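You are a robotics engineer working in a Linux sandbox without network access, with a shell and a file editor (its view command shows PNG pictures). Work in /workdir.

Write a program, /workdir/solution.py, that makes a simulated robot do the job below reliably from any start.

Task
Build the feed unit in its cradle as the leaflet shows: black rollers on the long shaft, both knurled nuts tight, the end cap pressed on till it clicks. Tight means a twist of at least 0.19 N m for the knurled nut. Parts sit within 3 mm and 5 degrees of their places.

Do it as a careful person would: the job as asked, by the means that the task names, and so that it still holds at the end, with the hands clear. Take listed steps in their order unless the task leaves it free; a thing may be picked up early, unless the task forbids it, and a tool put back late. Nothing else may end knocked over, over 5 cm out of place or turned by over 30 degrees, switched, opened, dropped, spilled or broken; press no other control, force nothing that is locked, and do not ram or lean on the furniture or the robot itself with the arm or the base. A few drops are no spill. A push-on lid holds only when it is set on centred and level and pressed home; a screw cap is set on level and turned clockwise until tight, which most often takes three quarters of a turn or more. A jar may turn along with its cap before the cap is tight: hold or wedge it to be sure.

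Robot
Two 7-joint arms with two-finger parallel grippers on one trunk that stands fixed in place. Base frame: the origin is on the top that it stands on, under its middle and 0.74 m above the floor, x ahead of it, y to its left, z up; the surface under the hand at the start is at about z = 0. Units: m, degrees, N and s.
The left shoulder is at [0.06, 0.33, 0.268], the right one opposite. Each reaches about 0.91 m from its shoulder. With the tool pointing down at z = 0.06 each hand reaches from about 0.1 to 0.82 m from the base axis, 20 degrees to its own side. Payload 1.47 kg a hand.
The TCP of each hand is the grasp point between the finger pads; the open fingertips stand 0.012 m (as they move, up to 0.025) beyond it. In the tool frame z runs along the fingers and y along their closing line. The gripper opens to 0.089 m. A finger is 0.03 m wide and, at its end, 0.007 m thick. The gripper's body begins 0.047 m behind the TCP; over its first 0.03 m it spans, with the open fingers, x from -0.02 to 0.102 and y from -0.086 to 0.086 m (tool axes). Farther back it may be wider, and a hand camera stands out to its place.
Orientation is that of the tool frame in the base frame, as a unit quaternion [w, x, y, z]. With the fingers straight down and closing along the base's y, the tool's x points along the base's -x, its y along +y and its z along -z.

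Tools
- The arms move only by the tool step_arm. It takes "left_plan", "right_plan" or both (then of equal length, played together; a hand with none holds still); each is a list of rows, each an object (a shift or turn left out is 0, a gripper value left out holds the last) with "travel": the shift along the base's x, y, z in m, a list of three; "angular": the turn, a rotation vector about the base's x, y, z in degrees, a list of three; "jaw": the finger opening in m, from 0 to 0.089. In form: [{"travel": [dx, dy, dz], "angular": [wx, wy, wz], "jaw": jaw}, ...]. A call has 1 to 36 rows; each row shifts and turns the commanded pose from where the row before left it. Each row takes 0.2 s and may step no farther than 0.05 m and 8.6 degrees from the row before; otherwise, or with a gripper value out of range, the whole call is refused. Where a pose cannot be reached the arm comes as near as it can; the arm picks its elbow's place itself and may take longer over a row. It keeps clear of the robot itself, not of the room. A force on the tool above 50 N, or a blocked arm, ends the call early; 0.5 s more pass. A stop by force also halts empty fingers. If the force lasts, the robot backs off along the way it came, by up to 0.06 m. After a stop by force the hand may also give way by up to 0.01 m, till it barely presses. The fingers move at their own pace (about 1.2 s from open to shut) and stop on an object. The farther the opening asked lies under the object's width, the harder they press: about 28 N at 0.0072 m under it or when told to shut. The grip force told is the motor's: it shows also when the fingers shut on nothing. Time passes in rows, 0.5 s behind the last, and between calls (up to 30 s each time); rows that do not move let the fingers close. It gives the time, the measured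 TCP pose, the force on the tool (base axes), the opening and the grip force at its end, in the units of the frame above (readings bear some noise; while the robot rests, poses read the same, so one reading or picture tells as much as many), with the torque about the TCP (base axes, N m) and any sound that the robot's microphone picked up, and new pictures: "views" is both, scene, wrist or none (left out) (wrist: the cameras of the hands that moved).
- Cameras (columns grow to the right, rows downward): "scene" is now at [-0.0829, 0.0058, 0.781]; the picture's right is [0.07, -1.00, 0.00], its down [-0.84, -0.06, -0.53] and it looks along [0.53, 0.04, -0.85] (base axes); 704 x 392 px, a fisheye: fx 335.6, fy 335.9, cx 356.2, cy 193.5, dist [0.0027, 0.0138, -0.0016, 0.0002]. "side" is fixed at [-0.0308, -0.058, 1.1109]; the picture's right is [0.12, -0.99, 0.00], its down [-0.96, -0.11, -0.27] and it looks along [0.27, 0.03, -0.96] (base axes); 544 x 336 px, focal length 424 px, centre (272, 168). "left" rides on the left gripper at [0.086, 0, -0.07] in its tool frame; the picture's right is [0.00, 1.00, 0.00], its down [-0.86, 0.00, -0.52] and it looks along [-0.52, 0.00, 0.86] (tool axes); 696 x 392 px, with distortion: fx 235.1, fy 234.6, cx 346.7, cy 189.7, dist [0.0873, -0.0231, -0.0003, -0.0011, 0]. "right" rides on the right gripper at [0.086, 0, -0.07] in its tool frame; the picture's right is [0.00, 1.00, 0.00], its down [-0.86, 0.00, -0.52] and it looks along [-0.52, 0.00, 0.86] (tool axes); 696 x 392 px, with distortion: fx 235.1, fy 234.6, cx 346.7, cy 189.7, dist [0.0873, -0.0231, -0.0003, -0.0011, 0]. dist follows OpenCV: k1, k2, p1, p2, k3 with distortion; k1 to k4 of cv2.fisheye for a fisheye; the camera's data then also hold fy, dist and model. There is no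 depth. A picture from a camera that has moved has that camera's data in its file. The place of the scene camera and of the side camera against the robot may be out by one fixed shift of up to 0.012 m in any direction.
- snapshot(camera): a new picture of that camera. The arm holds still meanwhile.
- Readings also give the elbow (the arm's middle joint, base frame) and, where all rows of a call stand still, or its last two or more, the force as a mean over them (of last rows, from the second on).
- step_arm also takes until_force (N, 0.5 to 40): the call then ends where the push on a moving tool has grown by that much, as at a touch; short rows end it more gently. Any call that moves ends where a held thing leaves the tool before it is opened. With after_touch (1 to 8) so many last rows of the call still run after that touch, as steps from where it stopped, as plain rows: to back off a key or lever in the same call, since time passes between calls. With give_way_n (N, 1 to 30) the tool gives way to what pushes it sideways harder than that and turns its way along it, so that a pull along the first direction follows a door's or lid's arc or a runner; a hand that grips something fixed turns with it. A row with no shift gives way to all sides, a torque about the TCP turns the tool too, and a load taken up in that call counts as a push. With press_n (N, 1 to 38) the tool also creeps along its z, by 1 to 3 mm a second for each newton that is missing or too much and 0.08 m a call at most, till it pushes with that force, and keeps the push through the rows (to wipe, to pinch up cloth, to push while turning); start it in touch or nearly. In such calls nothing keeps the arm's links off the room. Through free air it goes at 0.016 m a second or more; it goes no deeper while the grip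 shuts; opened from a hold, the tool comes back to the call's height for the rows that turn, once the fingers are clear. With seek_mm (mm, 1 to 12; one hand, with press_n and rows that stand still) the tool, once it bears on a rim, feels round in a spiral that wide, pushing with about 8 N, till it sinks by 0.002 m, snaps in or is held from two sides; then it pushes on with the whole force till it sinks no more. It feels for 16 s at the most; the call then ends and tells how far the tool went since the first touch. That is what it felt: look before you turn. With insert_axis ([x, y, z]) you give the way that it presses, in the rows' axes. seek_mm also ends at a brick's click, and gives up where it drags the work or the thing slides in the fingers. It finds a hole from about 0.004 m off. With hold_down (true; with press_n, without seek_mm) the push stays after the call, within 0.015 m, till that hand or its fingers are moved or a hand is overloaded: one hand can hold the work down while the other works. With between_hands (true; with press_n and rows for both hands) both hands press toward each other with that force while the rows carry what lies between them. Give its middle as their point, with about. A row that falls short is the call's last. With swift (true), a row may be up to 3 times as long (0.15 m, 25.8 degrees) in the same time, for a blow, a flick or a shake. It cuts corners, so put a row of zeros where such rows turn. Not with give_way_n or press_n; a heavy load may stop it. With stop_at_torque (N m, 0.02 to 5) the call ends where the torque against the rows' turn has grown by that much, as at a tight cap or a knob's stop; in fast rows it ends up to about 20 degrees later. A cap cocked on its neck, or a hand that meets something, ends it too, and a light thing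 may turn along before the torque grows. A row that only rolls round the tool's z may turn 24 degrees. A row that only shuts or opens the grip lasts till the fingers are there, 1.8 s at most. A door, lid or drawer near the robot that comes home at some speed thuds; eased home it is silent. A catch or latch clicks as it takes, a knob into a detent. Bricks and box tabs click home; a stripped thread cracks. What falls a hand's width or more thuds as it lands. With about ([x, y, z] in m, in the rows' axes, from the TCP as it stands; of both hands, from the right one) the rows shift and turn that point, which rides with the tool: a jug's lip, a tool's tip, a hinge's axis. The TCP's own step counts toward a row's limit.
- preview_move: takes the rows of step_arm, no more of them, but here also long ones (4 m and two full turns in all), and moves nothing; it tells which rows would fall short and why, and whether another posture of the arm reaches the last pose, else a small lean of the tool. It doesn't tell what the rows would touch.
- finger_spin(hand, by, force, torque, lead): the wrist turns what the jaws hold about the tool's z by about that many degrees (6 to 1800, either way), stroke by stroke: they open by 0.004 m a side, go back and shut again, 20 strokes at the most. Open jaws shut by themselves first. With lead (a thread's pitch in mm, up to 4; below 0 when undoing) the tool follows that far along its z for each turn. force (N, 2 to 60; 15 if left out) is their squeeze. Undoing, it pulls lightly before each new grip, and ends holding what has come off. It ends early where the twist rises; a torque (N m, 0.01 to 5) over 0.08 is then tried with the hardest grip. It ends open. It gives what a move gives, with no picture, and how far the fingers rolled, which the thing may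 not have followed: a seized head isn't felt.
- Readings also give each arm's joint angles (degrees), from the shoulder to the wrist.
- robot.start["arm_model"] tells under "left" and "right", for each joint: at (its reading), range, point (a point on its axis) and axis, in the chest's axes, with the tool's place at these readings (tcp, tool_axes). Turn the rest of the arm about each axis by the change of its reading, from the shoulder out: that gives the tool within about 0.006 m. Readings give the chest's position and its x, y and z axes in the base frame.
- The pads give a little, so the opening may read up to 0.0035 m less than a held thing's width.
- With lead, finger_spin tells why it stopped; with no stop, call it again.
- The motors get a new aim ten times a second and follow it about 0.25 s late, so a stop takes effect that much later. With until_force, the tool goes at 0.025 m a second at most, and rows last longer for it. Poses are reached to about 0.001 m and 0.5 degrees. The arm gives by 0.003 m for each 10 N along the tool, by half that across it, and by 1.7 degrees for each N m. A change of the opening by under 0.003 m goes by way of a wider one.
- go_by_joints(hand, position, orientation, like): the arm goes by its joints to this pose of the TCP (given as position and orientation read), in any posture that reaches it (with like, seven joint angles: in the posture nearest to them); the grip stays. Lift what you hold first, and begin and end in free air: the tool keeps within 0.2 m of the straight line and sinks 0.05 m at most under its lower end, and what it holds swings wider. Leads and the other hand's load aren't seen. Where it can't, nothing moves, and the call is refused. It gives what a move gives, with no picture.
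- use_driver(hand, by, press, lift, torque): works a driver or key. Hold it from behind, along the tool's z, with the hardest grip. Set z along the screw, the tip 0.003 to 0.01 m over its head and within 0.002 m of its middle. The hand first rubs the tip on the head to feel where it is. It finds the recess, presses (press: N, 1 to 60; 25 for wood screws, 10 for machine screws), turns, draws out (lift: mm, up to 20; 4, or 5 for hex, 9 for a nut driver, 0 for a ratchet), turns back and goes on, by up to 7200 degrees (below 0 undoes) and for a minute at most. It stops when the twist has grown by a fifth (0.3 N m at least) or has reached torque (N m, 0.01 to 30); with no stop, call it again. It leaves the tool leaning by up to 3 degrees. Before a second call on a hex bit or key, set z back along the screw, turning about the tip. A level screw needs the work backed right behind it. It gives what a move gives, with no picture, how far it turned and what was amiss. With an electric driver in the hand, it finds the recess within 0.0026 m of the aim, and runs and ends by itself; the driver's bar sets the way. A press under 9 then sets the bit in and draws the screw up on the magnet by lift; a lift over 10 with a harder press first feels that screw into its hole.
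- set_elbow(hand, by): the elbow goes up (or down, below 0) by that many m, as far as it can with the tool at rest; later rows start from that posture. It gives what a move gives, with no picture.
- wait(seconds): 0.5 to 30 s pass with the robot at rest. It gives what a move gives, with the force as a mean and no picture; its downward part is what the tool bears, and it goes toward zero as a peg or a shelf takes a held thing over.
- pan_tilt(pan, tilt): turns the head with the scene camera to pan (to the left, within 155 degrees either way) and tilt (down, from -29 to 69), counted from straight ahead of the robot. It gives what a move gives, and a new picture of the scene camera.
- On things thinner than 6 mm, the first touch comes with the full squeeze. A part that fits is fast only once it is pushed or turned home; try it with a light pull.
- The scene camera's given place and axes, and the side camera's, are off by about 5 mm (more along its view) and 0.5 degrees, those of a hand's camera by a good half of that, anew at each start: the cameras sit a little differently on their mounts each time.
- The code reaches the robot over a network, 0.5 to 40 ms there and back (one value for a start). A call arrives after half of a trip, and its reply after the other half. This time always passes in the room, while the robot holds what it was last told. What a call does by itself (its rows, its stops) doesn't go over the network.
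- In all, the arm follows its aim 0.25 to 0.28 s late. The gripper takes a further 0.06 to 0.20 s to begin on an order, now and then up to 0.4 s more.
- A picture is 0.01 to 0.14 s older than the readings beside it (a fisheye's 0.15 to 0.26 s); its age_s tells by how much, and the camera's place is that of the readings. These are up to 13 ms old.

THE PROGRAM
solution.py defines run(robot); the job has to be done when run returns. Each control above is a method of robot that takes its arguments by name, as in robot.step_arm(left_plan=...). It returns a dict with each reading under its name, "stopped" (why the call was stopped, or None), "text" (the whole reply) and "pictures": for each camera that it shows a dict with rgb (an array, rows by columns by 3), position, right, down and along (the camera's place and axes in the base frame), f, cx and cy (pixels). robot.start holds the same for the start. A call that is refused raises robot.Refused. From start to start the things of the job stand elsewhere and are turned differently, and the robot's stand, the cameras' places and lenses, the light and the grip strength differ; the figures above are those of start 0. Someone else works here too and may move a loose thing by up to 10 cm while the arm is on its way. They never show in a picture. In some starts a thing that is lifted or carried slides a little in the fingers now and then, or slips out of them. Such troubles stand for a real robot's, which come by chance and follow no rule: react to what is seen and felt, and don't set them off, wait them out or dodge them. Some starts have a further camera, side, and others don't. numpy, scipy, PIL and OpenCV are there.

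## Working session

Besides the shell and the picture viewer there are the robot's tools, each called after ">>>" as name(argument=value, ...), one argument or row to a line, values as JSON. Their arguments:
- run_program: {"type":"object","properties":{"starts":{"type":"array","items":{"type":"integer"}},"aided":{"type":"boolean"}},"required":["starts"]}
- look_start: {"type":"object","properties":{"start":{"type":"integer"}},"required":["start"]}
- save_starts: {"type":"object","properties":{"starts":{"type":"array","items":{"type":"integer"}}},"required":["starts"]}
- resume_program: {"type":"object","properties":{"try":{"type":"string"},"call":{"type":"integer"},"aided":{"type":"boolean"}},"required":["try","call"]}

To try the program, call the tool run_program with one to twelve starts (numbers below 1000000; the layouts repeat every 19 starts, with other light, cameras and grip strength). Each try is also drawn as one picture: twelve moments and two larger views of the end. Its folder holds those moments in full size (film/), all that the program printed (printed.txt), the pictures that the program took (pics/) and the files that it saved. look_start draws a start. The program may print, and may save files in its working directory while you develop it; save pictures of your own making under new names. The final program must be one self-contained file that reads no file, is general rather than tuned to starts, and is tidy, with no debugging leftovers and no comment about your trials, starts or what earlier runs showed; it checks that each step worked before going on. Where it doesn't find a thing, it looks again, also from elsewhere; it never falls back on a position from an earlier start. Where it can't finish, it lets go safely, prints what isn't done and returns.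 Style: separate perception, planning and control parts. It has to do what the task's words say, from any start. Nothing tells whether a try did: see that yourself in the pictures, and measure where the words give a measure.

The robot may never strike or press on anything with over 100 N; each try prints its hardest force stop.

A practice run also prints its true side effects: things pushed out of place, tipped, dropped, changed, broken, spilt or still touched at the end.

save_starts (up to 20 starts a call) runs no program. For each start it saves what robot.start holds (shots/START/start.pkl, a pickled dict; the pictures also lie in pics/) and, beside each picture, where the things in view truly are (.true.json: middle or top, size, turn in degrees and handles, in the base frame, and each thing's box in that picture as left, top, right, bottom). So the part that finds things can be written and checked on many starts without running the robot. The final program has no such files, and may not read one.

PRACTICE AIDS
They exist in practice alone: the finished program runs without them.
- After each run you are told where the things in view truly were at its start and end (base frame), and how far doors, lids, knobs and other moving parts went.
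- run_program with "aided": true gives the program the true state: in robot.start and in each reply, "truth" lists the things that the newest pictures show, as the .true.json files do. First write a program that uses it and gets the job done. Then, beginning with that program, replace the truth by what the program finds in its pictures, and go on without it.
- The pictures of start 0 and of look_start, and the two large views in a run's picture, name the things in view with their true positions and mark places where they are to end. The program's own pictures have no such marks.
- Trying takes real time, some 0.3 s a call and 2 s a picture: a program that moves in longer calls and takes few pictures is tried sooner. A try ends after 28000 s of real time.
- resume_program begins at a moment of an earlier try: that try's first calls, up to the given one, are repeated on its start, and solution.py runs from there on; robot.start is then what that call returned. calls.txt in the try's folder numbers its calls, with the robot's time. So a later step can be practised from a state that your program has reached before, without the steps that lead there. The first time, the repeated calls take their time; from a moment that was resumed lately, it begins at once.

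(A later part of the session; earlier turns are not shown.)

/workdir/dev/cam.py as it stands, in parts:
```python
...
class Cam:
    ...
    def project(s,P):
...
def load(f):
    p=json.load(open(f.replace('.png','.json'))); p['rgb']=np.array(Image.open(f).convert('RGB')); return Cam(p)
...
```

View /tmp/a.png

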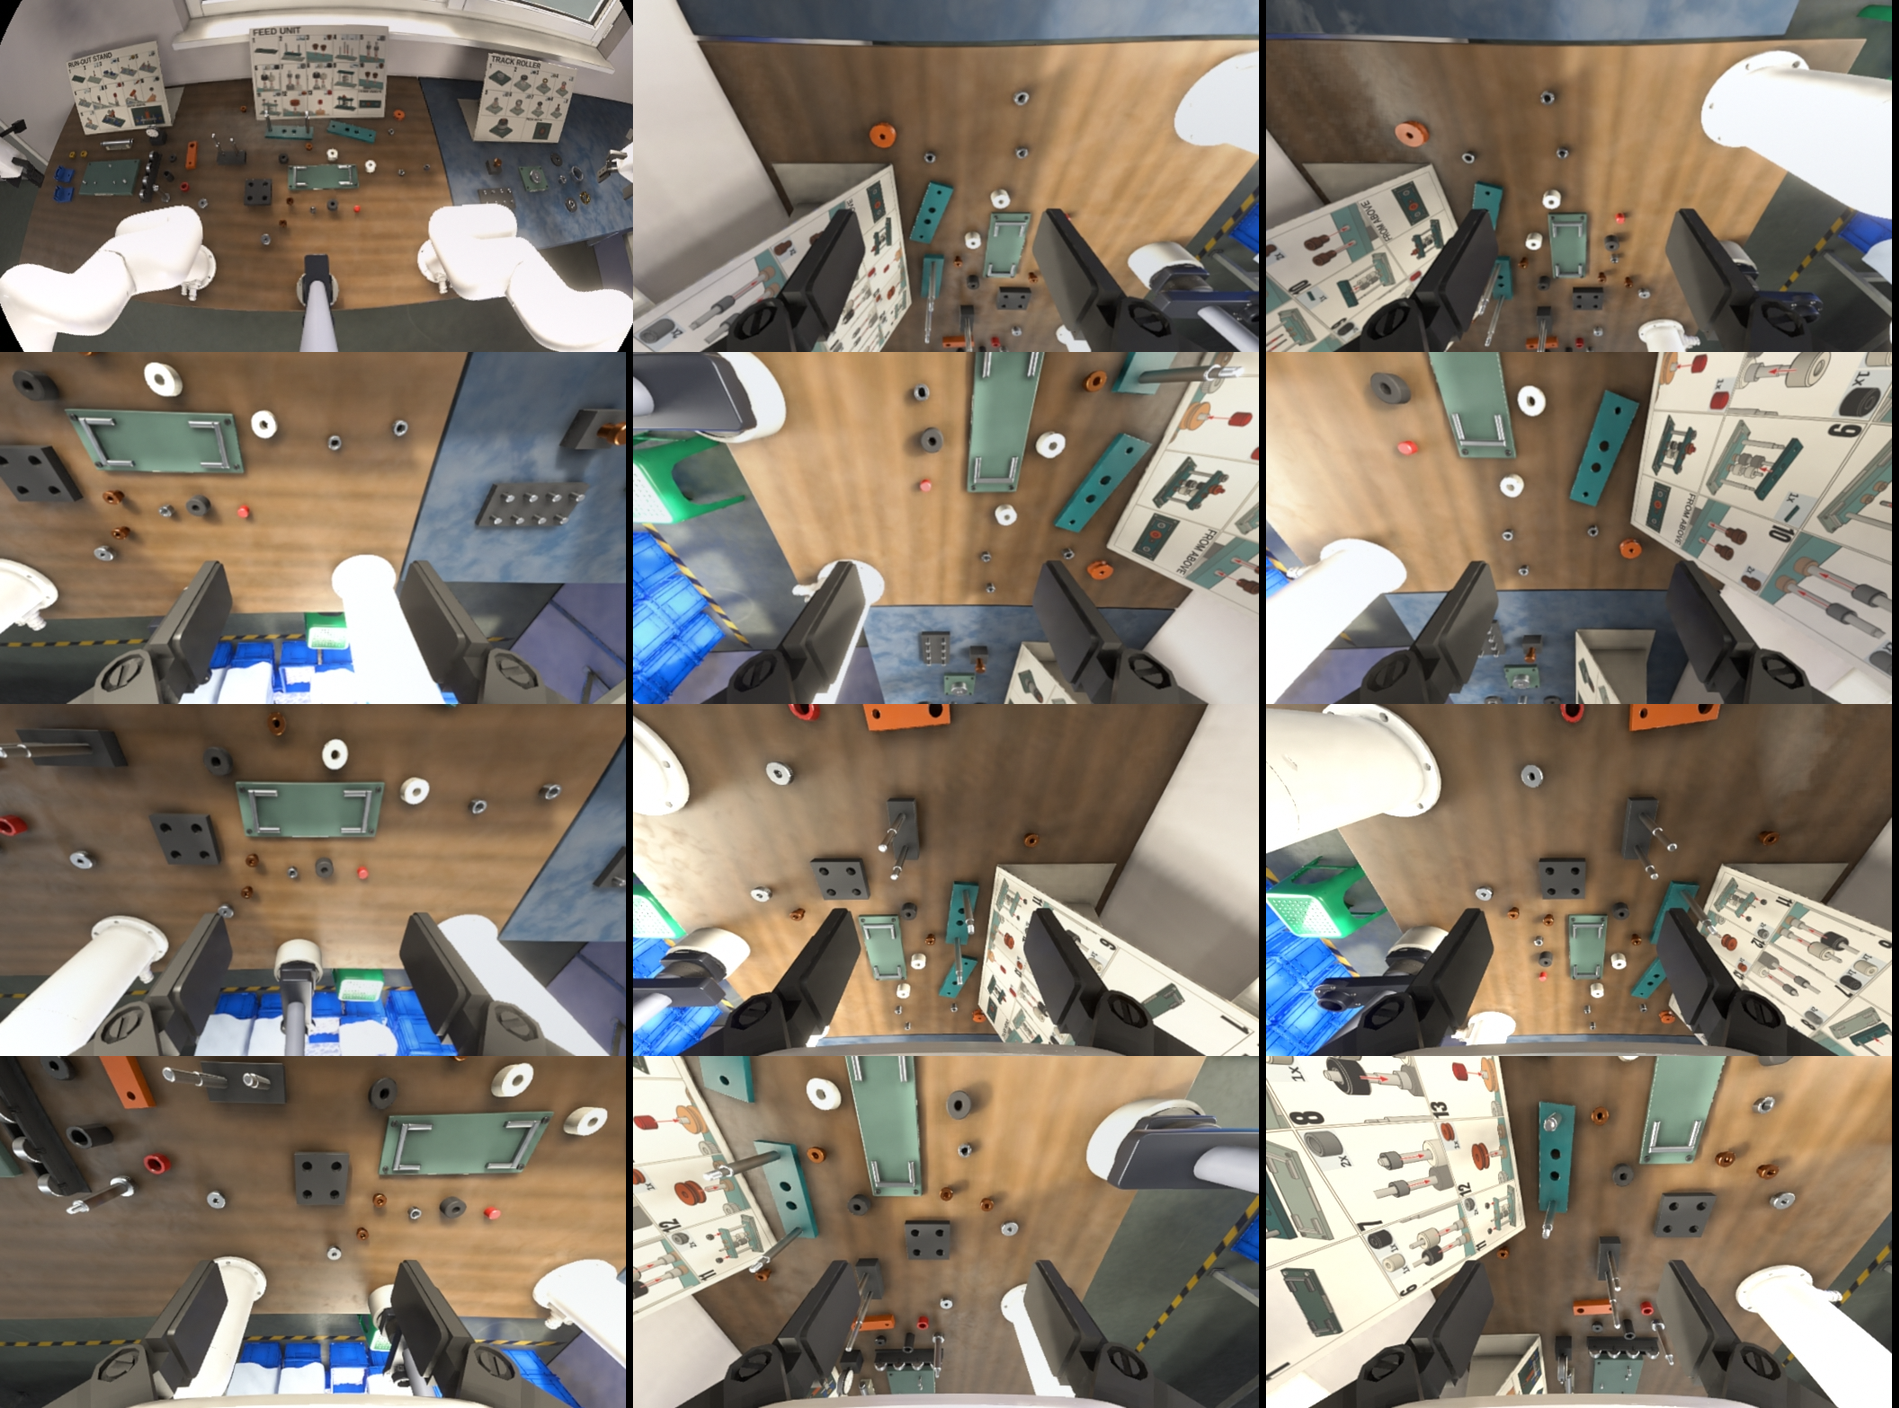

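>>> run_program(
  starts=[19,20,23,24,25,26,27,28,29],
  aided=true,
)

```text
start 19: the program ran to its end; ended at 69 s after 47 calls; force stops 0; side effects: none; picture: runs/008_start19/film.png
truly, at the start (base frame, m): lower frame middle [0.474, 0.237, 0.054], turned -87.0 degrees; top plate middle [0.466, -0.137, 0.005], turned -88.0 degrees; flanged bush middle [0.247, 0.241, 0.009], turned 103.0 degrees; flanged bush middle [0.129, 0.007, 0.009], turned -19.0 degrees; flanged bush middle [0.189, 0.032, 0.009], turned 157.0 degrees; flanged bush middle [0.238, -0.087, 0.009], turned 41.0 degrees; long drive shaft middle [0.392, 0.274, 0.068], turned -90.0 degrees; short idler shaft middle [0.392, 0.226, 0.056], turned -90.0 degrees; spacer sleeve middle [0.253, -0.271, 0.006], turned -40.0 degrees; rubber roller middle [0.167, -0.089, 0.01], turned -125.0 degrees; spacer sleeve middle [0.396, -0.123, 0.006], turned -153.0 degrees; rubber roller middle [0.189, -0.293, 0.01], turned -40.0 degrees; spacer sleeve middle [0.346, -0.281, 0.006], turned -91.0 degrees; nylon roller middle [0.426, 0.073, 0.01], turned -117.0 degrees; spacer sleeve middle [0.401, -0.344, 0.006], turned -88.0 degrees; nylon roller middle [0.487, 0.005, 0.01], turned -79.0 degrees
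truly, at the end (base frame, m): lower frame middle [0.474, 0.237, 0.054], turned -87.0 degrees; top plate middle [0.466, -0.137, 0.005], turned -88.0 degrees; flanged bush middle [0.247, 0.241, 0.009], turned 103.0 degrees; flanged bush middle [0.129, 0.007, 0.009], turned -19.0 degrees; flanged bush middle [0.189, 0.032, 0.009], turned 157.0 degrees; flanged bush middle [0.238, -0.087, 0.009], turned 41.0 degrees; long drive shaft middle [0.392, 0.274, 0.068], turned -90.0 degrees; short idler shaft middle [0.392, 0.226, 0.056], turned -90.0 degrees; spacer sleeve middle [0.253, -0.271, 0.006], turned -40.0 degrees; rubber roller middle [0.167, -0.089, 0.01], turned -125.0 degrees; rubber roller middle [0.189, -0.293, 0.01], turned -40.0 degrees; spacer sleeve middle [0.346, -0.281, 0.006], turned -91.0 degrees; nylon roller middle [0.426, 0.073, 0.01], turned -117.0 degrees; spacer sleeve middle [0.401, -0.344, 0.006], turned -88.0 degrees; nylon roller middle [0.487, 0.005, 0.01], turned -79.0 degrees; belt pulley middle [0.333, -0.225, 0.007], turned -39.0 degrees

start 20: the program ran to its end; ended at 69 s after 47 calls; force stops 0; side effects: none; picture: runs/008_start20/film.png
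truly, at the start (base frame, m): lower frame middle [0.44, 0.033, 0.054], turned 92.0 degrees; top plate middle [0.386, -0.282, 0.005], turned 80.0 degrees; flanged bush middle [0.429, 0.173, 0.009], turned 161.0 degrees; flanged bush middle [0.064, 0.087, 0.009], turned 61.0 degrees; flanged bush middle [0.214, 0.304, 0.009], turned 59.0 degrees; flanged bush middle [0.211, 0.17, 0.009], turned 57.0 degrees; long drive shaft middle [0.392, 0.274, 0.068], turned -90.0 degrees; short idler shaft middle [0.392, 0.226, 0.056], turned -90.0 degrees; spacer sleeve middle [0.259, -0.135, 0.006], turned 136.0 degrees; rubber roller middle [0.246, -0.191, 0.01], turned 85.0 degrees; rubber roller middle [0.56, -0.311, 0.01], turned -14.0 degrees; nylon roller middle [0.452, -0.12, 0.01], turned -43.0 degrees; nylon roller middle [0.273, -0.305, 0.01], turned 80.0 degrees; belt pulley middle [0.204, -0.128, 0.007], turned -4.0 degrees; knurled nut middle [0.101, 0.148, 0.007], turned 37.0 degrees; knurled nut middle [0.368, 0.132, 0.007], turned -54.0 degrees
truly, at the end (base frame, m): lower frame middle [0.44, 0.033, 0.054], turned 92.0 degrees; top plate middle [0.386, -0.282, 0.005], turned 80.0 degrees; flanged bush middle [0.429, 0.173, 0.009], turned 161.0 degrees; flanged bush middle [0.064, 0.087, 0.009], turned 61.0 degrees; flanged bush middle [0.214, 0.304, 0.009], turned 59.0 degrees; flanged bush middle [0.211, 0.17, 0.009], turned 57.0 degrees; long drive shaft middle [0.392, 0.274, 0.068], turned -90.0 degrees; short idler shaft middle [0.392, 0.226, 0.056], turned -90.0 degrees; spacer sleeve middle [0.259, -0.135, 0.006], turned 136.0 degrees; rubber roller middle [0.246, -0.191, 0.01], turned 85.0 degrees; spacer sleeve middle [0.229, 0.069, 0.006],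 turned -28.0 degrees; rubber roller middle [0.56, -0.311, 0.01], turned -14.0 degrees; spacer sleeve middle [0.183, -0.257, 0.006], turned -62.0 degrees; nylon roller middle [0.452, -0.12, 0.01], turned -43.0 degrees; spacer sleeve middle [0.206, -0.045, 0.006], turned -110.0 degrees; nylon roller middle [0.273, -0.305, 0.01], turned 80.0 degrees

start 23: the program ran to its end; ended at 71 s after 47 calls; force stops 0; side effects: none; picture: runs/008_start23/film.png
truly, at the start (base frame, m): lower frame middle [0.449, 0.068, 0.054], turned -87.0 degrees; top plate middle [0.463, -0.134, 0.005], turned -89.0 degrees; flanged bush middle [0.121, -0.022, 0.009], turned -171.0 degrees; flanged bush middle [0.263, -0.192, 0.009], turned 89.0 degrees; flanged bush middle [0.151, 0.244, 0.009], turned 9.0 degrees; flanged bush middle [0.246, 0.247, 0.009], turned 59.0 degrees; long drive shaft middle [0.392, 0.274, 0.068], turned -90.0 degrees; short idler shaft middle [0.392, 0.226, 0.056], turned -90.0 degrees; spacer sleeve middle [0.442, -0.28, 0.006], turned 159.0 degrees; rubber roller middle [0.393, -0.264, 0.01], turned 171.0 degrees; rubber roller middle [0.143, -0.09, 0.01], turned -163.0 degrees; spacer sleeve middle [0.422, -0.323, 0.006], turned 40.0 degrees; nylon roller middle [0.301, -0.303, 0.01], turned -174.0 degrees; nylon roller middle [0.181, -0.163, 0.01], turned -34.0 degrees; belt pulley middle [0.083, -0.125, 0.007], turned 96.0 degrees; knurled nut middle [0.508, 0.081, 0.007], turned -90.0 degrees
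truly, at the end (base frame, m): lower frame middle [0.449, 0.068, 0.054], turned -87.0 degrees; top plate middle [0.463, -0.134, 0.005], turned -89.0 degrees; flanged bush middle [0.121, -0.022, 0.009], turned -171.0 degrees; flanged bush middle [0.263, -0.192, 0.009], turned 89.0 degrees; flanged bush middle [0.151, 0.244, 0.009], turned 9.0 degrees; flanged bush middle [0.246, 0.247, 0.009], turned 59.0 degrees; long drive shaft middle [0.392, 0.274, 0.068], turned -90.0 degrees; short idler shaft middle [0.392, 0.226, 0.056], turned -90.0 degrees; spacer sleeve middle [0.442, -0.28, 0.006], turned 159.0 degrees; rubber roller middle [0.393, -0.264, 0.01], turned 171.0 degrees; spacer sleeve middle [0.188, -0.213, 0.006], turned 115.0 degrees; rubber roller middle [0.143, -0.09, 0.01], turned -163.0 degrees; spacer sleeve middle [0.422, -0.323, 0.006], turned 40.0 degrees; nylon roller middle [0.301, -0.303, 0.01], turned -174.0 degrees; spacer sleeve middle [0.229, -0.128, 0.006], turned 75.0 degrees; nylon roller middle [0.181, -0.163, 0.01], turned -34.0 degrees

start 24: the program ran to its end; ended at 70 s after 47 calls; force stops 0; side effects: none; picture: runs/008_start24/film.png
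truly, at the start (base frame, m): lower frame middle [0.464, -0.231, 0.054], turned -79.0 degrees; top plate middle [0.475, -0.435, 0.005], turned -84.0 degrees; flanged bush middle [0.414, -0.432, 0.009], turned -39.0 degrees; flanged bush middle [0.185, -0.367, 0.009], turned 49.0 degrees; flanged bush middle [0.357, -0.12, 0.009], turned -135.0 degrees; flanged bush middle [0.397, -0.324, 0.009], turned -42.0 degrees; long drive shaft middle [0.392, -0.026, 0.068], turned -90.0 degrees; short idler shaft middle [0.392, -0.074, 0.056], turned -90.0 degrees; spacer sleeve middle [0.343, -0.19, 0.006], turned 2.0 degrees; rubber roller middle [0.421, -0.607, 0.01], turned -29.0 degrees; spacer sleeve middle [0.245, -0.668, 0.006], turned 145.0 degrees; rubber roller middle [0.147, -0.467, 0.01], turned 110.0 degrees; spacer sleeve middle [0.225, -0.354, 0.006], turned 5.0 degrees; nylon roller middle [0.384, -0.553, 0.01], turned 9.0 degrees; spacer sleeve middle [0.197, -0.435, 0.006], turned -134.0 degrees; nylon roller middle [0.283, -0.473, 0.01], turned 138.0 degrees
truly, at the end (base frame, m): lower frame middle [0.464, -0.231, 0.054], turned -79.0 degrees; top plate middle [0.475, -0.435, 0.005], turned -84.0 degrees; flanged bush middle [0.414, -0.432, 0.009], turned -39.0 degrees; flanged bush middle [0.185, -0.367, 0.009], turned 49.0 degrees; flanged bush middle [0.357, -0.12, 0.009], turned -135.0 degrees; flanged bush middle [0.397, -0.324, 0.009], turned -42.0 degrees; long drive shaft middle [0.392, -0.026, 0.068], turned -90.0 degrees; short idler shaft middle [0.392, -0.074, 0.056], turned -90.0 degrees; spacer sleeve middle [0.343, -0.19, 0.006], turned 2.0 degrees; rubber roller middle [0.421, -0.607, 0.01], turned -29.0 degrees; spacer sleeve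 middle [0.245, -0.668, 0.006], turned 145.0 degrees; rubber roller middle [0.147, -0.467, 0.01], turned 110.0 degrees; spacer sleeve middle [0.225, -0.354, 0.006], turned 5.0 degrees; nylon roller middle [0.384, -0.553, 0.01], turned 9.0 degrees; spacer sleeve middle [0.197, -0.435, 0.006], turned -134.0 degrees; nylon roller middle [0.283, -0.473, 0.01], turned 138.0 degrees
left [ 0.25  -0.275  0.25 ] [ 0.0135  0.0395 -0.0015] None
left [ 0.45  -0.225  0.25 ] [ 0.0108  0.0402 -0.0019] None

start 25: the program ran to its end; ended at 69 s after 47 calls; force stops 0; side effects: none; picture: runs/008_start25/film.png
truly, at the start (base frame, m): lower frame middle [0.119, -0.098, 0.054], turned 161.0 degrees; top plate middle [0.425, -0.313, 0.005], turned -116.0 degrees; flanged bush middle [0.341, 0.053, 0.009], turned 14.0 degrees; flanged bush middle [0.331, 0.134, 0.009], turned 118.0 degrees; flanged bush middle [0.234, -0.145, 0.009], turned -8.0 degrees; flanged bush middle [0.148, 0.111, 0.009], turned 92.0 degrees; long drive shaft middle [0.392, 0.174, 0.068], turned -90.0 degrees; short idler shaft middle [0.392, 0.126, 0.056], turned -90.0 degrees; spacer sleeve middle [0.407, -0.195, 0.006], turned -59.0 degrees; rubber roller middle [0.449, -0.068, 0.01], turned 12.0 degrees; spacer sleeve middle [0.511, -0.413, 0.006], turned -84.0 degrees; rubber roller middle [0.417, -0.143, 0.01], turned -122.0 degrees; nylon roller middle [0.436, -0.012, 0.01], turned 43.0 degrees; spacer sleeve middle [0.361, -0.418, 0.006], turned -56.0 degrees; nylon roller middle [0.212, -0.327, 0.01], turned 61.0 degrees; belt pulley middle [0.285, -0.44, 0.007], turned -55.0 degrees
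truly, at the end (base frame, m): lower frame middle [0.119, -0.098, 0.054], turned 161.0 degrees; top plate middle [0.425, -0.313, 0.005], turned -116.0 degrees; flanged bush middle [0.341, 0.053, 0.009], turned 14.0 degrees; flanged bush middle [0.331, 0.134, 0.009], turned 118.0 degrees; flanged bush middle [0.234, -0.145, 0.009], turned -8.0 degrees; flanged bush middle [0.148, 0.111, 0.009], turned 92.0 degrees; long drive shaft middle [0.392, 0.174, 0.068], turned -90.0 degrees; short idler shaft middle [0.392, 0.126, 0.056], turned -90.0 degrees; spacer sleeve middle [0.407, -0.195, 0.006], turned -59.0 degrees; rubber roller middle [0.449, -0.068, 0.01], turned 12.0 degrees; spacer sleeve middle [0.511, -0.413, 0.006], turned -84.0 degrees; rubber roller middle [0.417, -0.143, 0.01], turned -122.0 degrees; spacer sleeve middle [0.137, -0.214, 0.006], turned -91.0 degrees; nylon roller middle [0.436, -0.012, 0.01], turned 43.0 degrees; spacer sleeve middle [0.361, -0.418, 0.006], turned -56.0 degrees; nylon roller middle [0.212, -0.327, 0.01], turned 61.0 degrees

start 26: the program ran to its end; ended at 71 s after 47 calls; force stops 0; side effects: none; picture: runs/008_start26/film.png
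truly, at the start (base frame, m): lower frame middle [0.459, -0.071, 0.054], turned -112.0 degrees; top plate middle [0.221, -0.33, 0.005], turned -50.0 degrees; flanged bush middle [0.2, -0.053, 0.009], turned 6.0 degrees; flanged bush middle [0.399, -0.211, 0.009], turned 62.0 degrees; flanged bush middle [0.49, 0.146, 0.009], turned -28.0 degrees; flanged bush middle [0.494, 0.056, 0.009], turned 148.0 degrees; long drive shaft middle [0.392, 0.174, 0.068], turned -90.0 degrees; short idler shaft middle [0.392, 0.126, 0.056], turned -90.0 degrees; spacer sleeve middle [0.371, -0.004, 0.006], turned -107.0 degrees; rubber roller middle [0.27, -0.453, 0.01], turned -136.0 degrees; spacer sleeve middle [0.446, -0.258, 0.006], turned 165.0 degrees; rubber roller middle [0.365, -0.284, 0.01], turned 95.0 degrees; nylon roller middle [0.207, -0.176, 0.01], turned -63.0 degrees; spacer sleeve middle [0.329, -0.426, 0.006], turned -8.0 degrees; nylon roller middle [0.493, -0.293, 0.01], turned 132.0 degrees; belt pulley middle [0.458, -0.444, 0.007], turned -126.0 degrees
truly, at the end (base frame, m): lower frame middle [0.459, -0.071, 0.054], turned -112.0 degrees; top plate middle [0.221, -0.33, 0.005], turned -50.0 degrees; flanged bush middle [0.2, -0.053, 0.009], turned 6.0 degrees; flanged bush middle [0.399, -0.211, 0.009], turned 62.0 degrees; flanged bush middle [0.49, 0.146, 0.009], turned -28.0 degrees; flanged bush middle [0.494, 0.056, 0.009], turned 148.0 degrees; long drive shaft middle [0.392, 0.174, 0.068], turned -90.0 degrees; short idler shaft middle [0.392, 0.126, 0.056], turned -90.0 degrees; spacer sleeve middle [0.371, -0.004, 0.006], turned -107.0 degrees; rubber roller middle [0.27, -0.453, 0.01], turned -136.0 degrees; spacer sleeve middle [0.446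, -0.258, 0.006], turned 165.0 degrees; rubber roller middle [0.365, -0.284, 0.01], turned 95.0 degrees; spacer sleeve middle [0.159, -0.444, 0.006], turned -163.0 degrees; nylon roller middle [0.207, -0.176, 0.01], turned -63.0 degrees; spacer sleeve middle [0.329, -0.426, 0.006], turned -8.0 degrees; nylon roller middle [0.493, -0.293, 0.01], turned 132.0 degrees

start 27: the program ran to its end; ended at 72 s after 47 calls; force stops 0; side effects: none; picture: runs/008_start27/film.png
truly, at the start (base frame, m): lower frame middle [0.475, 0.106, 0.054], turned -78.0 degrees; top plate middle [0.463, -0.075, 0.005], turned -90.0 degrees; flanged bush middle [0.203, 0.001, 0.009], turned 143.0 degrees; flanged bush middle [0.238, 0.303, 0.009], turned -169.0 degrees; flanged bush middle [0.222, 0.064, 0.009], turned -111.0 degrees; flanged bush middle [0.35, 0.207, 0.009], turned 127.0 degrees; long drive shaft middle [0.392, 0.274, 0.068], turned -90.0 degrees; short idler shaft middle [0.392, 0.226, 0.056], turned -90.0 degrees; spacer sleeve middle [0.404, -0.003, 0.006], turned 87.0 degrees; rubber roller middle [0.459, -0.2, 0.01], turned 124.0 degrees; spacer sleeve middle [0.231, -0.254, 0.006], turned 127.0 degrees; rubber roller middle [0.459, -0.317, 0.01], turned 178.0 degrees; spacer sleeve middle [0.138, -0.164, 0.006], turned 41.0 degrees; nylon roller middle [0.157, -0.289, 0.01], turned -9.0 degrees; spacer sleeve middle [0.444, -0.265, 0.006], turned -89.0 degrees; nylon roller middle [0.356, -0.161, 0.01], turned 176.0 degrees
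truly, at the end (base frame, m): lower frame middle [0.475, 0.106, 0.054], turned -78.0 degrees; top plate middle [0.463, -0.075, 0.005], turned -90.0 degrees; flanged bush middle [0.203, 0.001, 0.009], turned 143.0 degrees; flanged bush middle [0.238, 0.303, 0.009], turned -169.0 degrees; flanged bush middle [0.222, 0.064, 0.009], turned -111.0 degrees; flanged bush middle [0.35, 0.207, 0.009], turned 127.0 degrees; long drive shaft middle [0.392, 0.274, 0.068], turned -90.0 degrees; short idler shaft middle [0.392, 0.226, 0.056], turned -90.0 degrees; spacer sleeve middle [0.404, -0.003, 0.006], turned 87.0 degrees; rubber roller middle [0.459, -0.2, 0.01], turned 124.0 degrees; spacer sleeve middle [0.231, -0.254, 0.006], turned 127.0 degrees; rubber roller middle [0.459, -0.317, 0.01], turned 178.0 degrees; spacer sleeve middle [0.138, -0.164, 0.006], turned 41.0 degrees; nylon roller middle [0.157, -0.289, 0.01], turned -9.0 degrees; spacer sleeve middle [0.444, -0.265, 0.006], turned -89.0 degrees; nylon roller middle [0.356, -0.161, 0.01], turned 176.0 degrees

start 28: the program ran to its end; ended at 71 s after 47 calls; force stops 0; side effects: none; picture: runs/008_start28/film.png
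truly, at the start (base frame, m): lower frame middle [0.443, -0.09, 0.054], turned -112.0 degrees; top plate middle [0.437, -0.286, 0.005], turned 6.0 degrees; flanged bush middle [0.192, 0.012, 0.009], turned 9.0 degrees; flanged bush middle [0.22, 0.149, 0.009], turned -107.0 degrees; flanged bush middle [0.194, -0.1, 0.009], turned 52.0 degrees; flanged bush middle [0.502, 0.113, 0.009], turned -99.0 degrees; long drive shaft middle [0.392, 0.074, 0.068], turned -90.0 degrees; short idler shaft middle [0.392, 0.026, 0.056], turned -90.0 degrees; spacer sleeve middle [0.368, -0.365, 0.006], turned 151.0 degrees; rubber roller middle [0.185, -0.243, 0.01], turned -25.0 degrees; spacer sleeve middle [0.377, -0.525, 0.006], turned -136.0 degrees; rubber roller middle [0.441, -0.386, 0.01], turned 153.0 degrees; spacer sleeve middle [0.303, -0.403, 0.006], turned -117.0 degrees; nylon roller middle [0.4, -0.213, 0.01], turned -50.0 degrees; spacer sleeve middle [0.191, -0.394, 0.006], turned 138.0 degrees; nylon roller middle [0.258, -0.425, 0.01], turned 78.0 degrees
truly, at the end (base frame, m): lower frame middle [0.443, -0.09, 0.054], turned -112.0 degrees; top plate middle [0.437, -0.286, 0.005], turned 6.0 degrees; flanged bush middle [0.192, 0.012, 0.009], turned 9.0 degrees; flanged bush middle [0.22, 0.149, 0.009], turned -107.0 degrees; flanged bush middle [0.194, -0.1, 0.009], turned 52.0 degrees; flanged bush middle [0.502, 0.113, 0.009], turned -99.0 degrees; long drive shaft middle [0.392, 0.074, 0.068], turned -90.0 degrees; short idler shaft middle [0.392, 0.026, 0.056], turned -90.0 degrees; spacer sleeve middle [0.368, -0.365, 0.006], turned 151.0 degrees; rubber roller middle [0.185, -0.243, 0.01], turned -25.0 degrees; spacer sleeve middle [0.377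, -0.525, 0.006], turned -136.0 degrees; rubber roller middle [0.441, -0.386, 0.01], turned 153.0 degrees; spacer sleeve middle [0.303, -0.403, 0.006], turned -117.0 degrees; nylon roller middle [0.4, -0.213, 0.01], turned -50.0 degrees; spacer sleeve middle [0.191, -0.394, 0.006], turned 138.0 degrees; nylon roller middle [0.258, -0.425, 0.01], turned 78.0 degrees

start 29: the program ran to its end; ended at 70 s after 47 calls; force stops 0; side effects: none; picture: runs/008_start29/film.png
truly, at the start (base frame, m): lower frame middle [0.439, 0.146, 0.054], turned -22.0 degrees; top plate middle [0.477, -0.132, 0.005], turned -100.0 degrees; flanged bush middle [0.192, 0.214, 0.009], turned -113.0 degrees; flanged bush middle [0.329, 0.324, 0.009], turned -173.0 degrees; flanged bush middle [0.089, 0.072, 0.009], turned -28.0 degrees; flanged bush middle [0.383, 0.019, 0.009], turned -132.0 degrees; long drive shaft middle [0.392, 0.274, 0.068], turned -90.0 degrees; short idler shaft middle [0.392, 0.226, 0.056], turned -90.0 degrees; spacer sleeve middle [0.244, -0.057, 0.006], turned 106.0 degrees; rubber roller middle [0.404, -0.08, 0.01], turned 154.0 degrees; rubber roller middle [0.251, -0.154, 0.01], turned -52.0 degrees; spacer sleeve middle [0.491, -0.318, 0.006], turned -34.0 degrees; nylon roller middle [0.365, -0.24, 0.01], turned 5.0 degrees; spacer sleeve middle [0.452, -0.289, 0.006], turned 58.0 degrees; nylon roller middle [0.357, -0.349, 0.01], turned 159.0 degrees; belt pulley middle [0.252, -0.221, 0.007], turned -51.0 degrees
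truly, at the end (base frame, m): lower frame middle [0.439, 0.146, 0.054], turned -22.0 degrees; top plate middle [0.477, -0.132, 0.005], turned -100.0 degrees; flanged bush middle [0.192, 0.214, 0.009], turned -113.0 degrees; flanged bush middle [0.329, 0.324, 0.009], turned -173.0 degrees; flanged bush middle [0.089, 0.072, 0.009], turned -28.0 degrees; flanged bush middle [0.383, 0.019, 0.009], turned -132.0 degrees; long drive shaft middle [0.392, 0.274, 0.068], turned -90.0 degrees; short idler shaft middle [0.392, 0.226, 0.056], turned -90.0 degrees; spacer sleeve middle [0.244, -0.057, 0.006], turned 106.0 degrees; rubber roller middle [0.404, -0.08, 0.01], turned 154.0 degrees; spacer sleeve middle [0.117, 0.025, 0.006], turned -91.0 degrees; rubber roller middle [0.251, -0.154, 0.01], turned -52.0 degrees; nylon roller middle [0.365, -0.24, 0.01], turned 5.0 degrees; spacer sleeve middle [0.452, -0.289, 0.006], turned 58.0 degrees; nylon roller middle [0.357, -0.349, 0.01], turned 159.0 degrees; belt pulley middle [0.252, -0.221, 0.007], turned -51.0 degrees
```

>>> run_program(
  starts=[30,31,32,33,34,35,36,37],
  aided=true,
)

```text
start 30: the program ran to its end; ended at 69 s after 47 calls; force stops 0; side effects: none; picture: runs/009_start30/film.png
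truly, at the start (base frame, m): lower frame middle [0.456, 0.225, 0.054], turned -101.0 degrees; top plate middle [0.455, -0.048, 0.005], turned 96.0 degrees; flanged bush middle [0.21, 0.201, 0.009], turned -5.0 degrees; flanged bush middle [0.397, 0.115, 0.009], turned -32.0 degrees; flanged bush middle [0.183, -0.005, 0.009], turned -165.0 degrees; flanged bush middle [0.303, 0.27, 0.009], turned -92.0 degrees; long drive shaft middle [0.392, 0.274, 0.068], turned -90.0 degrees; short idler shaft middle [0.392, 0.226, 0.056], turned -90.0 degrees; spacer sleeve middle [0.226, 0.046, 0.006], turned -131.0 degrees; rubber roller middle [0.294, -0.275, 0.01], turned 179.0 degrees; spacer sleeve middle [0.346, 0.123, 0.006], turned 57.0 degrees; rubber roller middle [0.193, -0.133, 0.01], turned -5.0 degrees; spacer sleeve middle [0.243, -0.201, 0.006], turned -125.0 degrees; nylon roller middle [0.355, -0.162, 0.01], turned -55.0 degrees; spacer sleeve middle [0.268, 0.011, 0.006], turned 149.0 degrees; nylon roller middle [0.248, -0.087, 0.01], turned 12.0 degrees
truly, at the end (base frame, m): lower frame middle [0.456, 0.225, 0.054], turned -101.0 degrees; top plate middle [0.455, -0.048, 0.005], turned 96.0 degrees; flanged bush middle [0.21, 0.201, 0.009], turned -5.0 degrees; flanged bush middle [0.397, 0.115, 0.009], turned -32.0 degrees; flanged bush middle [0.183, -0.005, 0.009], turned -165.0 degrees; flanged bush middle [0.303, 0.27, 0.009], turned -92.0 degrees; long drive shaft middle [0.392, 0.274, 0.068], turned -90.0 degrees; short idler shaft middle [0.392, 0.226, 0.056], turned -90.0 degrees; spacer sleeve middle [0.226, 0.046, 0.006], turned -131.0 degrees; rubber roller middle [0.294, -0.275, 0.01], turned 179.0 degrees; spacer sleeve middle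 [0.346, 0.123, 0.006], turned 57.0 degrees; rubber roller middle [0.193, -0.133, 0.01], turned -5.0 degrees; spacer sleeve middle [0.243, -0.201, 0.006], turned -125.0 degrees; nylon roller middle [0.355, -0.162, 0.01], turned -55.0 degrees; spacer sleeve middle [0.268, 0.011, 0.006], turned 149.0 degrees; nylon roller middle [0.248, -0.087, 0.01], turned 12.0 degrees

start 31: the program ran to its end; ended at 70 s after 47 calls; force stops 0; side effects: none; picture: runs/009_start31/film.png
truly, at the start (base frame, m): lower frame middle [0.425, 0.155, 0.054], turned -76.0 degrees; top plate middle [0.421, -0.072, 0.005], turned 95.0 degrees; flanged bush middle [0.159, 0.084, 0.009], turned 120.0 degrees; flanged bush middle [0.187, -0.045, 0.009], turned -179.0 degrees; flanged bush middle [0.299, 0.264, 0.009], turned -104.0 degrees; flanged bush middle [0.141, -0.04, 0.009], turned -6.0 degrees; long drive shaft middle [0.342, 0.224, 0.068], turned -90.0 degrees; short idler shaft middle [0.342, 0.176, 0.056], turned -90.0 degrees; spacer sleeve middle [0.372, -0.196, 0.006], turned 129.0 degrees; rubber roller middle [0.335, -0.255, 0.01], turned -39.0 degrees; spacer sleeve middle [0.319, -0.385, 0.006], turned -87.0 degrees; rubber roller middle [0.334, -0.013, 0.01], turned 137.0 degrees; spacer sleeve middle [0.073, -0.089, 0.006], turned 1.0 degrees; nylon roller middle [0.335, 0.047, 0.01], turned 61.0 degrees; spacer sleeve middle [0.45, -0.215, 0.006], turned -70.0 degrees; nylon roller middle [0.191, -0.199, 0.01], turned -28.0 degrees
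truly, at the end (base frame, m): lower frame middle [0.425, 0.155, 0.054], turned -76.0 degrees; top plate middle [0.421, -0.072, 0.005], turned 95.0 degrees; flanged bush middle [0.159, 0.084, 0.009], turned 120.0 degrees; flanged bush middle [0.187, -0.045, 0.009], turned -179.0 degrees; flanged bush middle [0.299, 0.264, 0.009], turned -104.0 degrees; flanged bush middle [0.141, -0.04, 0.009], turned -6.0 degrees; long drive shaft middle [0.342, 0.224, 0.068], turned -90.0 degrees; short idler shaft middle [0.342, 0.176, 0.056], turned -90.0 degrees; spacer sleeve middle [0.372, -0.196, 0.006], turned 129.0 degrees; rubber roller middle [0.335, -0.255, 0.01], turned -39.0 degrees; spacer sleeve middle [0.319, -0.385, 0.006], turned -87.0 degrees; rubber roller middle [0.334, -0.013, 0.01], turned 137.0 degrees; spacer sleeve middle [0.073, -0.089, 0.006], turned 1.0 degrees; nylon roller middle [0.335, 0.047, 0.01], turned 61.0 degrees; spacer sleeve middle [0.45, -0.215, 0.006], turned -70.0 degrees; nylon roller middle [0.191, -0.199, 0.01], turned -28.0 degrees

start 32: the program ran to its end; ended at 69 s after 47 calls; force stops 0; side effects: none; picture: runs/009_start32/film.png
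truly, at the start (base frame, m): lower frame middle [0.462, 0.078, 0.054], turned -78.0 degrees; top plate middle [0.46, -0.114, 0.005], turned 71.0 degrees; flanged bush middle [0.43, 0.318, 0.009], turned 4.0 degrees; flanged bush middle [0.075, 0.158, 0.009], turned 8.0 degrees; flanged bush middle [0.23, -0.135, 0.009], turned 157.0 degrees; flanged bush middle [0.371, 0.065, 0.009], turned 157.0 degrees; long drive shaft middle [0.392, 0.274, 0.068], turned -90.0 degrees; short idler shaft middle [0.392, 0.226, 0.056], turned -90.0 degrees; rubber roller middle [0.422, -0.305, 0.01], turned -136.0 degrees; rubber roller middle [0.236, -0.261, 0.01], turned 147.0 degrees; nylon roller middle [0.236, -0.033, 0.01], turned -64.0 degrees; nylon roller middle [0.413, -0.241, 0.01], turned 57.0 degrees; belt pulley middle [0.114, -0.016, 0.007], turned -143.0 degrees; knurled nut middle [0.355, 0.118, 0.007], turned 85.0 degrees; knurled nut middle [0.149, 0.219, 0.007], turned -43.0 degrees; end cap middle [0.299, -0.178, 0.007], turned -153.0 degrees
truly, at the end (base frame, m): lower frame middle [0.462, 0.078, 0.054], turned -78.0 degrees; top plate middle [0.46, -0.114, 0.005], turned 71.0 degrees; flanged bush middle [0.43, 0.318, 0.009], turned 4.0 degrees; flanged bush middle [0.075, 0.158, 0.009], turned 8.0 degrees; flanged bush middle [0.23, -0.135, 0.009], turned 157.0 degrees; flanged bush middle [0.371, 0.065, 0.009], turned 157.0 degrees; long drive shaft middle [0.392, 0.274, 0.068], turned -90.0 degrees; short idler shaft middle [0.392, 0.226, 0.056], turned -90.0 degrees; spacer sleeve middle [0.164, 0.025, 0.006], turned 178.0 degrees; rubber roller middle [0.422, -0.305, 0.01], turned -136.0 degrees; spacer sleeve middle [0.126, -0.171, 0.006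], turned 123.0 degrees; rubber roller middle [0.236, -0.261, 0.01], turned 147.0 degrees; spacer sleeve middle [0.172, -0.011, 0.006], turned -164.0 degrees; nylon roller middle [0.236, -0.033, 0.01], turned -64.0 degrees; spacer sleeve middle [0.179, -0.172, 0.006], turned 140.0 degrees; nylon roller middle [0.413, -0.241, 0.01], turned 57.0 degrees

start 33: the program ran to its end; ended at 72 s after 47 calls; force stops 0; side effects: none; picture: runs/009_start33/film.png
truly, at the start (base frame, m): lower frame middle [0.475, 0.194, 0.054], turned 101.0 degrees; top plate middle [0.374, -0.153, 0.005], turned 31.0 degrees; flanged bush middle [0.109, 0.172, 0.009], turned 153.0 degrees; flanged bush middle [0.342, 0.103, 0.009], turned -83.0 degrees; flanged bush middle [0.218, -0.026, 0.009], turned -80.0 degrees; flanged bush middle [0.537, 0.255, 0.009], turned -85.0 degrees; long drive shaft middle [0.392, 0.274, 0.068], turned -90.0 degrees; short idler shaft middle [0.392, 0.226, 0.056], turned -90.0 degrees; spacer sleeve middle [0.497, -0.249, 0.006], turned 139.0 degrees; rubber roller middle [0.167, -0.214, 0.01], turned -176.0 degrees; spacer sleeve middle [0.477, -0.189, 0.006], turned -128.0 degrees; rubber roller middle [0.165, 0.006, 0.01], turned -129.0 degrees; spacer sleeve middle [0.256, -0.241, 0.006], turned 22.0 degrees; nylon roller middle [0.386, -0.249, 0.01], turned 94.0 degrees; spacer sleeve middle [0.575, -0.317, 0.006], turned 26.0 degrees; nylon roller middle [0.462, 0.05, 0.01], turned -23.0 degrees
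truly, at the end (base frame, m): lower frame middle [0.475, 0.194, 0.054], turned 101.0 degrees; top plate middle [0.374, -0.153, 0.005], turned 31.0 degrees; flanged bush middle [0.109, 0.172, 0.009], turned 153.0 degrees; flanged bush middle [0.342, 0.103, 0.009], turned -83.0 degrees; flanged bush middle [0.218, -0.026, 0.009], turned -80.0 degrees; flanged bush middle [0.537, 0.255, 0.009], turned -85.0 degrees; long drive shaft middle [0.392, 0.274, 0.068], turned -90.0 degrees; short idler shaft middle [0.392, 0.226, 0.056], turned -90.0 degrees; spacer sleeve middle [0.497, -0.249, 0.006], turned 139.0 degrees; rubber roller middle [0.167, -0.214, 0.01], turned -176.0 degrees; spacer sleeve middle [0.477, -0.189, 0.006], turned -128.0 degrees; rubber roller middle [0.165, 0.006, 0.01], turned -129.0 degrees; spacer sleeve middle [0.256, -0.241, 0.006], turned 22.0 degrees; nylon roller middle [0.386, -0.249, 0.01], turned 94.0 degrees; spacer sleeve middle [0.575, -0.317, 0.006], turned 26.0 degrees; nylon roller middle [0.462, 0.05, 0.01], turned -23.0 degrees

start 34: the program ran to its end; ended at 71 s after 47 calls; force stops 0; side effects: none; picture: runs/009_start34/film.png
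truly, at the start (base frame, m): lower frame middle [0.412, 0.154, 0.054], turned -108.0 degrees; top plate middle [0.402, -0.324, 0.005], turned -91.0 degrees; flanged bush middle [0.199, 0.019, 0.009], turned 18.0 degrees; flanged bush middle [0.122, 0.014, 0.009], turned 68.0 degrees; flanged bush middle [0.298, 0.288, 0.009], turned 126.0 degrees; flanged bush middle [0.378, 0.024, 0.009], turned 167.0 degrees; long drive shaft middle [0.342, 0.224, 0.068], turned -90.0 degrees; short idler shaft middle [0.342, 0.176, 0.056], turned -90.0 degrees; spacer sleeve middle [0.036, -0.217, 0.006], turned -45.0 degrees; rubber roller middle [0.327, -0.209, 0.01], turned 169.0 degrees; spacer sleeve middle [0.212, -0.256, 0.006], turned -121.0 degrees; rubber roller middle [0.174, -0.134, 0.01], turned 151.0 degrees; spacer sleeve middle [0.084, -0.128, 0.006], turned 160.0 degrees; nylon roller middle [0.217, -0.302, 0.01], turned 19.0 degrees; spacer sleeve middle [0.162, -0.034, 0.006], turned 131.0 degrees; nylon roller middle [0.271, -0.367, 0.01], turned -129.0 degrees
truly, at the end (base frame, m): lower frame middle [0.412, 0.154, 0.054], turned -108.0 degrees; top plate middle [0.402, -0.324, 0.005], turned -91.0 degrees; flanged bush middle [0.199, 0.019, 0.009], turned 18.0 degrees; flanged bush middle [0.122, 0.014, 0.009], turned 68.0 degrees; flanged bush middle [0.298, 0.288, 0.009], turned 126.0 degrees; flanged bush middle [0.378, 0.024, 0.009], turned 167.0 degrees; long drive shaft middle [0.342, 0.224, 0.068], turned -90.0 degrees; short idler shaft middle [0.342, 0.176, 0.056], turned -90.0 degrees; spacer sleeve middle [0.036, -0.217, 0.006], turned -45.0 degrees; rubber roller middle [0.327, -0.209, 0.01], turned 169.0 degrees; spacer sleeve middle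 [0.212, -0.256, 0.006], turned -121.0 degrees; rubber roller middle [0.174, -0.134, 0.01], turned 151.0 degrees; spacer sleeve middle [0.084, -0.128, 0.006], turned 160.0 degrees; nylon roller middle [0.217, -0.302, 0.01], turned 19.0 degrees; spacer sleeve middle [0.162, -0.034, 0.006], turned 131.0 degrees; nylon roller middle [0.271, -0.367, 0.01], turned -129.0 degrees

start 35: the program ran to its end; ended at 70 s after 47 calls; force stops 0; side effects: none; picture: runs/009_start35/film.png
truly, at the start (base frame, m): lower frame middle [0.395, -0.029, 0.054], turned -98.0 degrees; top plate middle [0.47, -0.095, 0.005], turned -95.0 degrees; flanged bush middle [0.293, 0.249, 0.009], turned 30.0 degrees; flanged bush middle [0.215, 0.081, 0.009], turned 69.0 degrees; flanged bush middle [0.238, -0.016, 0.009], turned -153.0 degrees; flanged bush middle [0.513, 0.239, 0.009], turned -48.0 degrees; long drive shaft middle [0.392, 0.274, 0.068], turned -90.0 degrees; short idler shaft middle [0.392, 0.226, 0.056], turned -90.0 degrees; spacer sleeve middle [0.197, 0.029, 0.006], turned -107.0 degrees; rubber roller middle [0.453, -0.211, 0.01], turned 56.0 degrees; spacer sleeve middle [0.387, -0.37, 0.006], turned 103.0 degrees; rubber roller middle [0.374, -0.316, 0.01], turned 173.0 degrees; spacer sleeve middle [0.332, -0.29, 0.006], turned -87.0 degrees; nylon roller middle [0.186, -0.057, 0.01], turned 53.0 degrees; spacer sleeve middle [0.19, -0.165, 0.006], turned 172.0 degrees; nylon roller middle [0.355, -0.178, 0.01], turned -136.0 degrees
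truly, at the end (base frame, m): lower frame middle [0.395, -0.029, 0.054], turned -98.0 degrees; top plate middle [0.47, -0.095, 0.005], turned -95.0 degrees; flanged bush middle [0.293, 0.249, 0.009], turned 30.0 degrees; flanged bush middle [0.215, 0.081, 0.009], turned 69.0 degrees; flanged bush middle [0.238, -0.016, 0.009], turned -153.0 degrees; flanged bush middle [0.513, 0.239, 0.009], turned -48.0 degrees; long drive shaft middle [0.392, 0.274, 0.068], turned -90.0 degrees; short idler shaft middle [0.392, 0.226, 0.056], turned -90.0 degrees; spacer sleeve middle [0.197, 0.029, 0.006], turned -107.0 degrees; rubber roller middle [0.453, -0.211, 0.01], turned 56.0 degrees; spacer sleeve middle [0.387, -0.37, 0.006], turned 103.0 degrees; rubber roller middle [0.374, -0.316, 0.01], turned 173.0 degrees; spacer sleeve middle [0.332, -0.29, 0.006], turned -87.0 degrees; nylon roller middle [0.186, -0.057, 0.01], turned 53.0 degrees; spacer sleeve middle [0.19, -0.165, 0.006], turned 172.0 degrees; nylon roller middle [0.355, -0.178, 0.01], turned -136.0 degrees

start 36: the program ran to its end; ended at 68 s after 47 calls; force stops 0; side effects: none; picture: runs/009_start36/film.png
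truly, at the start (base frame, m): lower frame middle [0.472, 0.07, 0.054], turned -91.0 degrees; top plate middle [0.451, -0.112, 0.005], turned -92.0 degrees; flanged bush middle [0.378, 0.14, 0.009], turned -79.0 degrees; flanged bush middle [0.158, -0.047, 0.009], turned 95.0 degrees; flanged bush middle [0.405, 0.094, 0.009], turned 91.0 degrees; flanged bush middle [0.341, -0.204, 0.009], turned -132.0 degrees; long drive shaft middle [0.392, 0.274, 0.068], turned -90.0 degrees; short idler shaft middle [0.392, 0.226, 0.056], turned -90.0 degrees; spacer sleeve middle [0.233, -0.02, 0.006], turned 46.0 degrees; rubber roller middle [0.317, -0.26, 0.01], turned -174.0 degrees; spacer sleeve middle [0.269, -0.315, 0.006], turned 81.0 degrees; rubber roller middle [0.204, -0.247, 0.01], turned 102.0 degrees; spacer sleeve middle [0.194, -0.164, 0.006], turned 102.0 degrees; nylon roller middle [0.255, -0.165, 0.01], turned -132.0 degrees; spacer sleeve middle [0.476, -0.236, 0.006], turned -96.0 degrees; nylon roller middle [0.216, -0.09, 0.01], turned 86.0 degrees
truly, at the end (base frame, m): lower frame middle [0.472, 0.07, 0.054], turned -91.0 degrees; top plate middle [0.451, -0.112, 0.005], turned -92.0 degrees; flanged bush middle [0.378, 0.14, 0.009], turned -79.0 degrees; flanged bush middle [0.158, -0.047, 0.009], turned 95.0 degrees; flanged bush middle [0.405, 0.094, 0.009], turned 91.0 degrees; flanged bush middle [0.341, -0.204, 0.009], turned -132.0 degrees; long drive shaft middle [0.392, 0.274, 0.068], turned -90.0 degrees; short idler shaft middle [0.392, 0.226, 0.056], turned -90.0 degrees; spacer sleeve middle [0.233, -0.02, 0.006], turned 46.0 degrees; rubber roller middle [0.317, -0.26, 0.01], turned -174.0 degrees; spacer sleeve middle [0.269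, -0.315, 0.006], turned 81.0 degrees; rubber roller middle [0.204, -0.247, 0.01], turned 102.0 degrees; spacer sleeve middle [0.194, -0.164, 0.006], turned 102.0 degrees; nylon roller middle [0.255, -0.165, 0.01], turned -132.0 degrees; spacer sleeve middle [0.476, -0.236, 0.006], turned -96.0 degrees; nylon roller middle [0.216, -0.09, 0.01], turned 86.0 degrees

start 37: the program ran to its end; ended at 69 s after 47 calls; force stops 0; side effects: none; picture: runs/009_start37/film.png
truly, at the start (base frame, m): lower frame middle [0.475, -0.009, 0.054], turned -94.0 degrees; top plate middle [0.468, -0.231, 0.005], turned -80.0 degrees; flanged bush middle [0.231, -0.186, 0.009], turned -81.0 degrees; flanged bush middle [0.418, -0.056, 0.009], turned -127.0 degrees; flanged bush middle [0.148, -0.13, 0.009], turned -23.0 degrees; flanged bush middle [0.362, 0.011, 0.009], turned 56.0 degrees; long drive shaft middle [0.392, 0.174, 0.068], turned -90.0 degrees; short idler shaft middle [0.392, 0.126, 0.056], turned -90.0 degrees; spacer sleeve middle [0.252, -0.316, 0.006], turned 152.0 degrees; rubber roller middle [0.266, -0.416, 0.01], turned -99.0 degrees; spacer sleeve middle [0.363, -0.473, 0.006], turned -68.0 degrees; rubber roller middle [0.389, -0.228, 0.01], turned -62.0 degrees; spacer sleeve middle [0.231, -0.266, 0.006], turned -81.0 degrees; spacer sleeve middle [0.296, -0.464, 0.006], turned 91.0 degrees; nylon roller middle [0.552, -0.42, 0.01], turned -95.0 degrees; belt pulley middle [0.375, -0.309, 0.007], turned 82.0 degrees
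truly, at the end (base frame, m): lower frame middle [0.475, -0.009, 0.054], turned -94.0 degrees; top plate middle [0.468, -0.231, 0.005], turned -80.0 degrees; flanged bush middle [0.231, -0.186, 0.009], turned -81.0 degrees; flanged bush middle [0.418, -0.056, 0.009], turned -127.0 degrees; flanged bush middle [0.148, -0.13, 0.009], turned -23.0 degrees; flanged bush middle [0.362, 0.011, 0.009], turned 56.0 degrees; long drive shaft middle [0.392, 0.174, 0.068], turned -90.0 degrees; short idler shaft middle [0.392, 0.126, 0.056], turned -90.0 degrees; spacer sleeve middle [0.252, -0.316, 0.006], turned 152.0 degrees; rubber roller middle [0.266, -0.416, 0.01], turned -99.0 degrees; spacer sleeve middle [0.363, -0.473, 0.006], turned -68.0 degrees; rubber roller middle [0.389, -0.228, 0.01], turned -62.0 degrees; spacer sleeve middle [0.231, -0.266, 0.006], turned -81.0 degrees; nylon roller middle [0.13, -0.408, 0.01], turned 10.0 degrees; spacer sleeve middle [0.296, -0.464, 0.006], turned 91.0 degrees; nylon roller middle [0.552, -0.42, 0.01], turned -95.0 degrees
```

```bash
cd /workdir/dev; cat > g2.py <<'E'
from cam import *
import glob
ims=[]
for s in range(19,38):
    log=pickle.load(open(glob.glob(f'../runs/00[789]_start{s}/log.pkl')[0],'rb'))
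    t=[t for t in json.load(open(f'../shots/{s-19}/pics/000_scene.true.json'))['things'] if t['name']=='long drive shaft'][0]['centre']
    cx,cy=t[0]-0.07,t[1]-0.299
    xs=cx+np.arange(0.36,-0.36,-0.0025); ys=cy+np.arange(0.5,-0.44,-0.0025); Y,X=np.meshgrid(ys,xs)
    P=np.stack([X,Y,0*X+0.008],-1); c=Cam(log[0][2]); uv=c.project(P).astype(np.float32)
    im=cv2.remap(c.rgb,uv[...,0],uv[...,1],cv2.INTER_CUBIC); cv2.putText(im,str(s-19),(5,20),0,0.7,(255,255,0),2); ims.append(im)
ims.append(im*0)
Image.fromarray(np.vstack([np.hstack(ims[i*5:i*5+5]) for i in range(4)])).save('/tmp/a.png')
E
python3 g2.py
```

```text
(no output)
```

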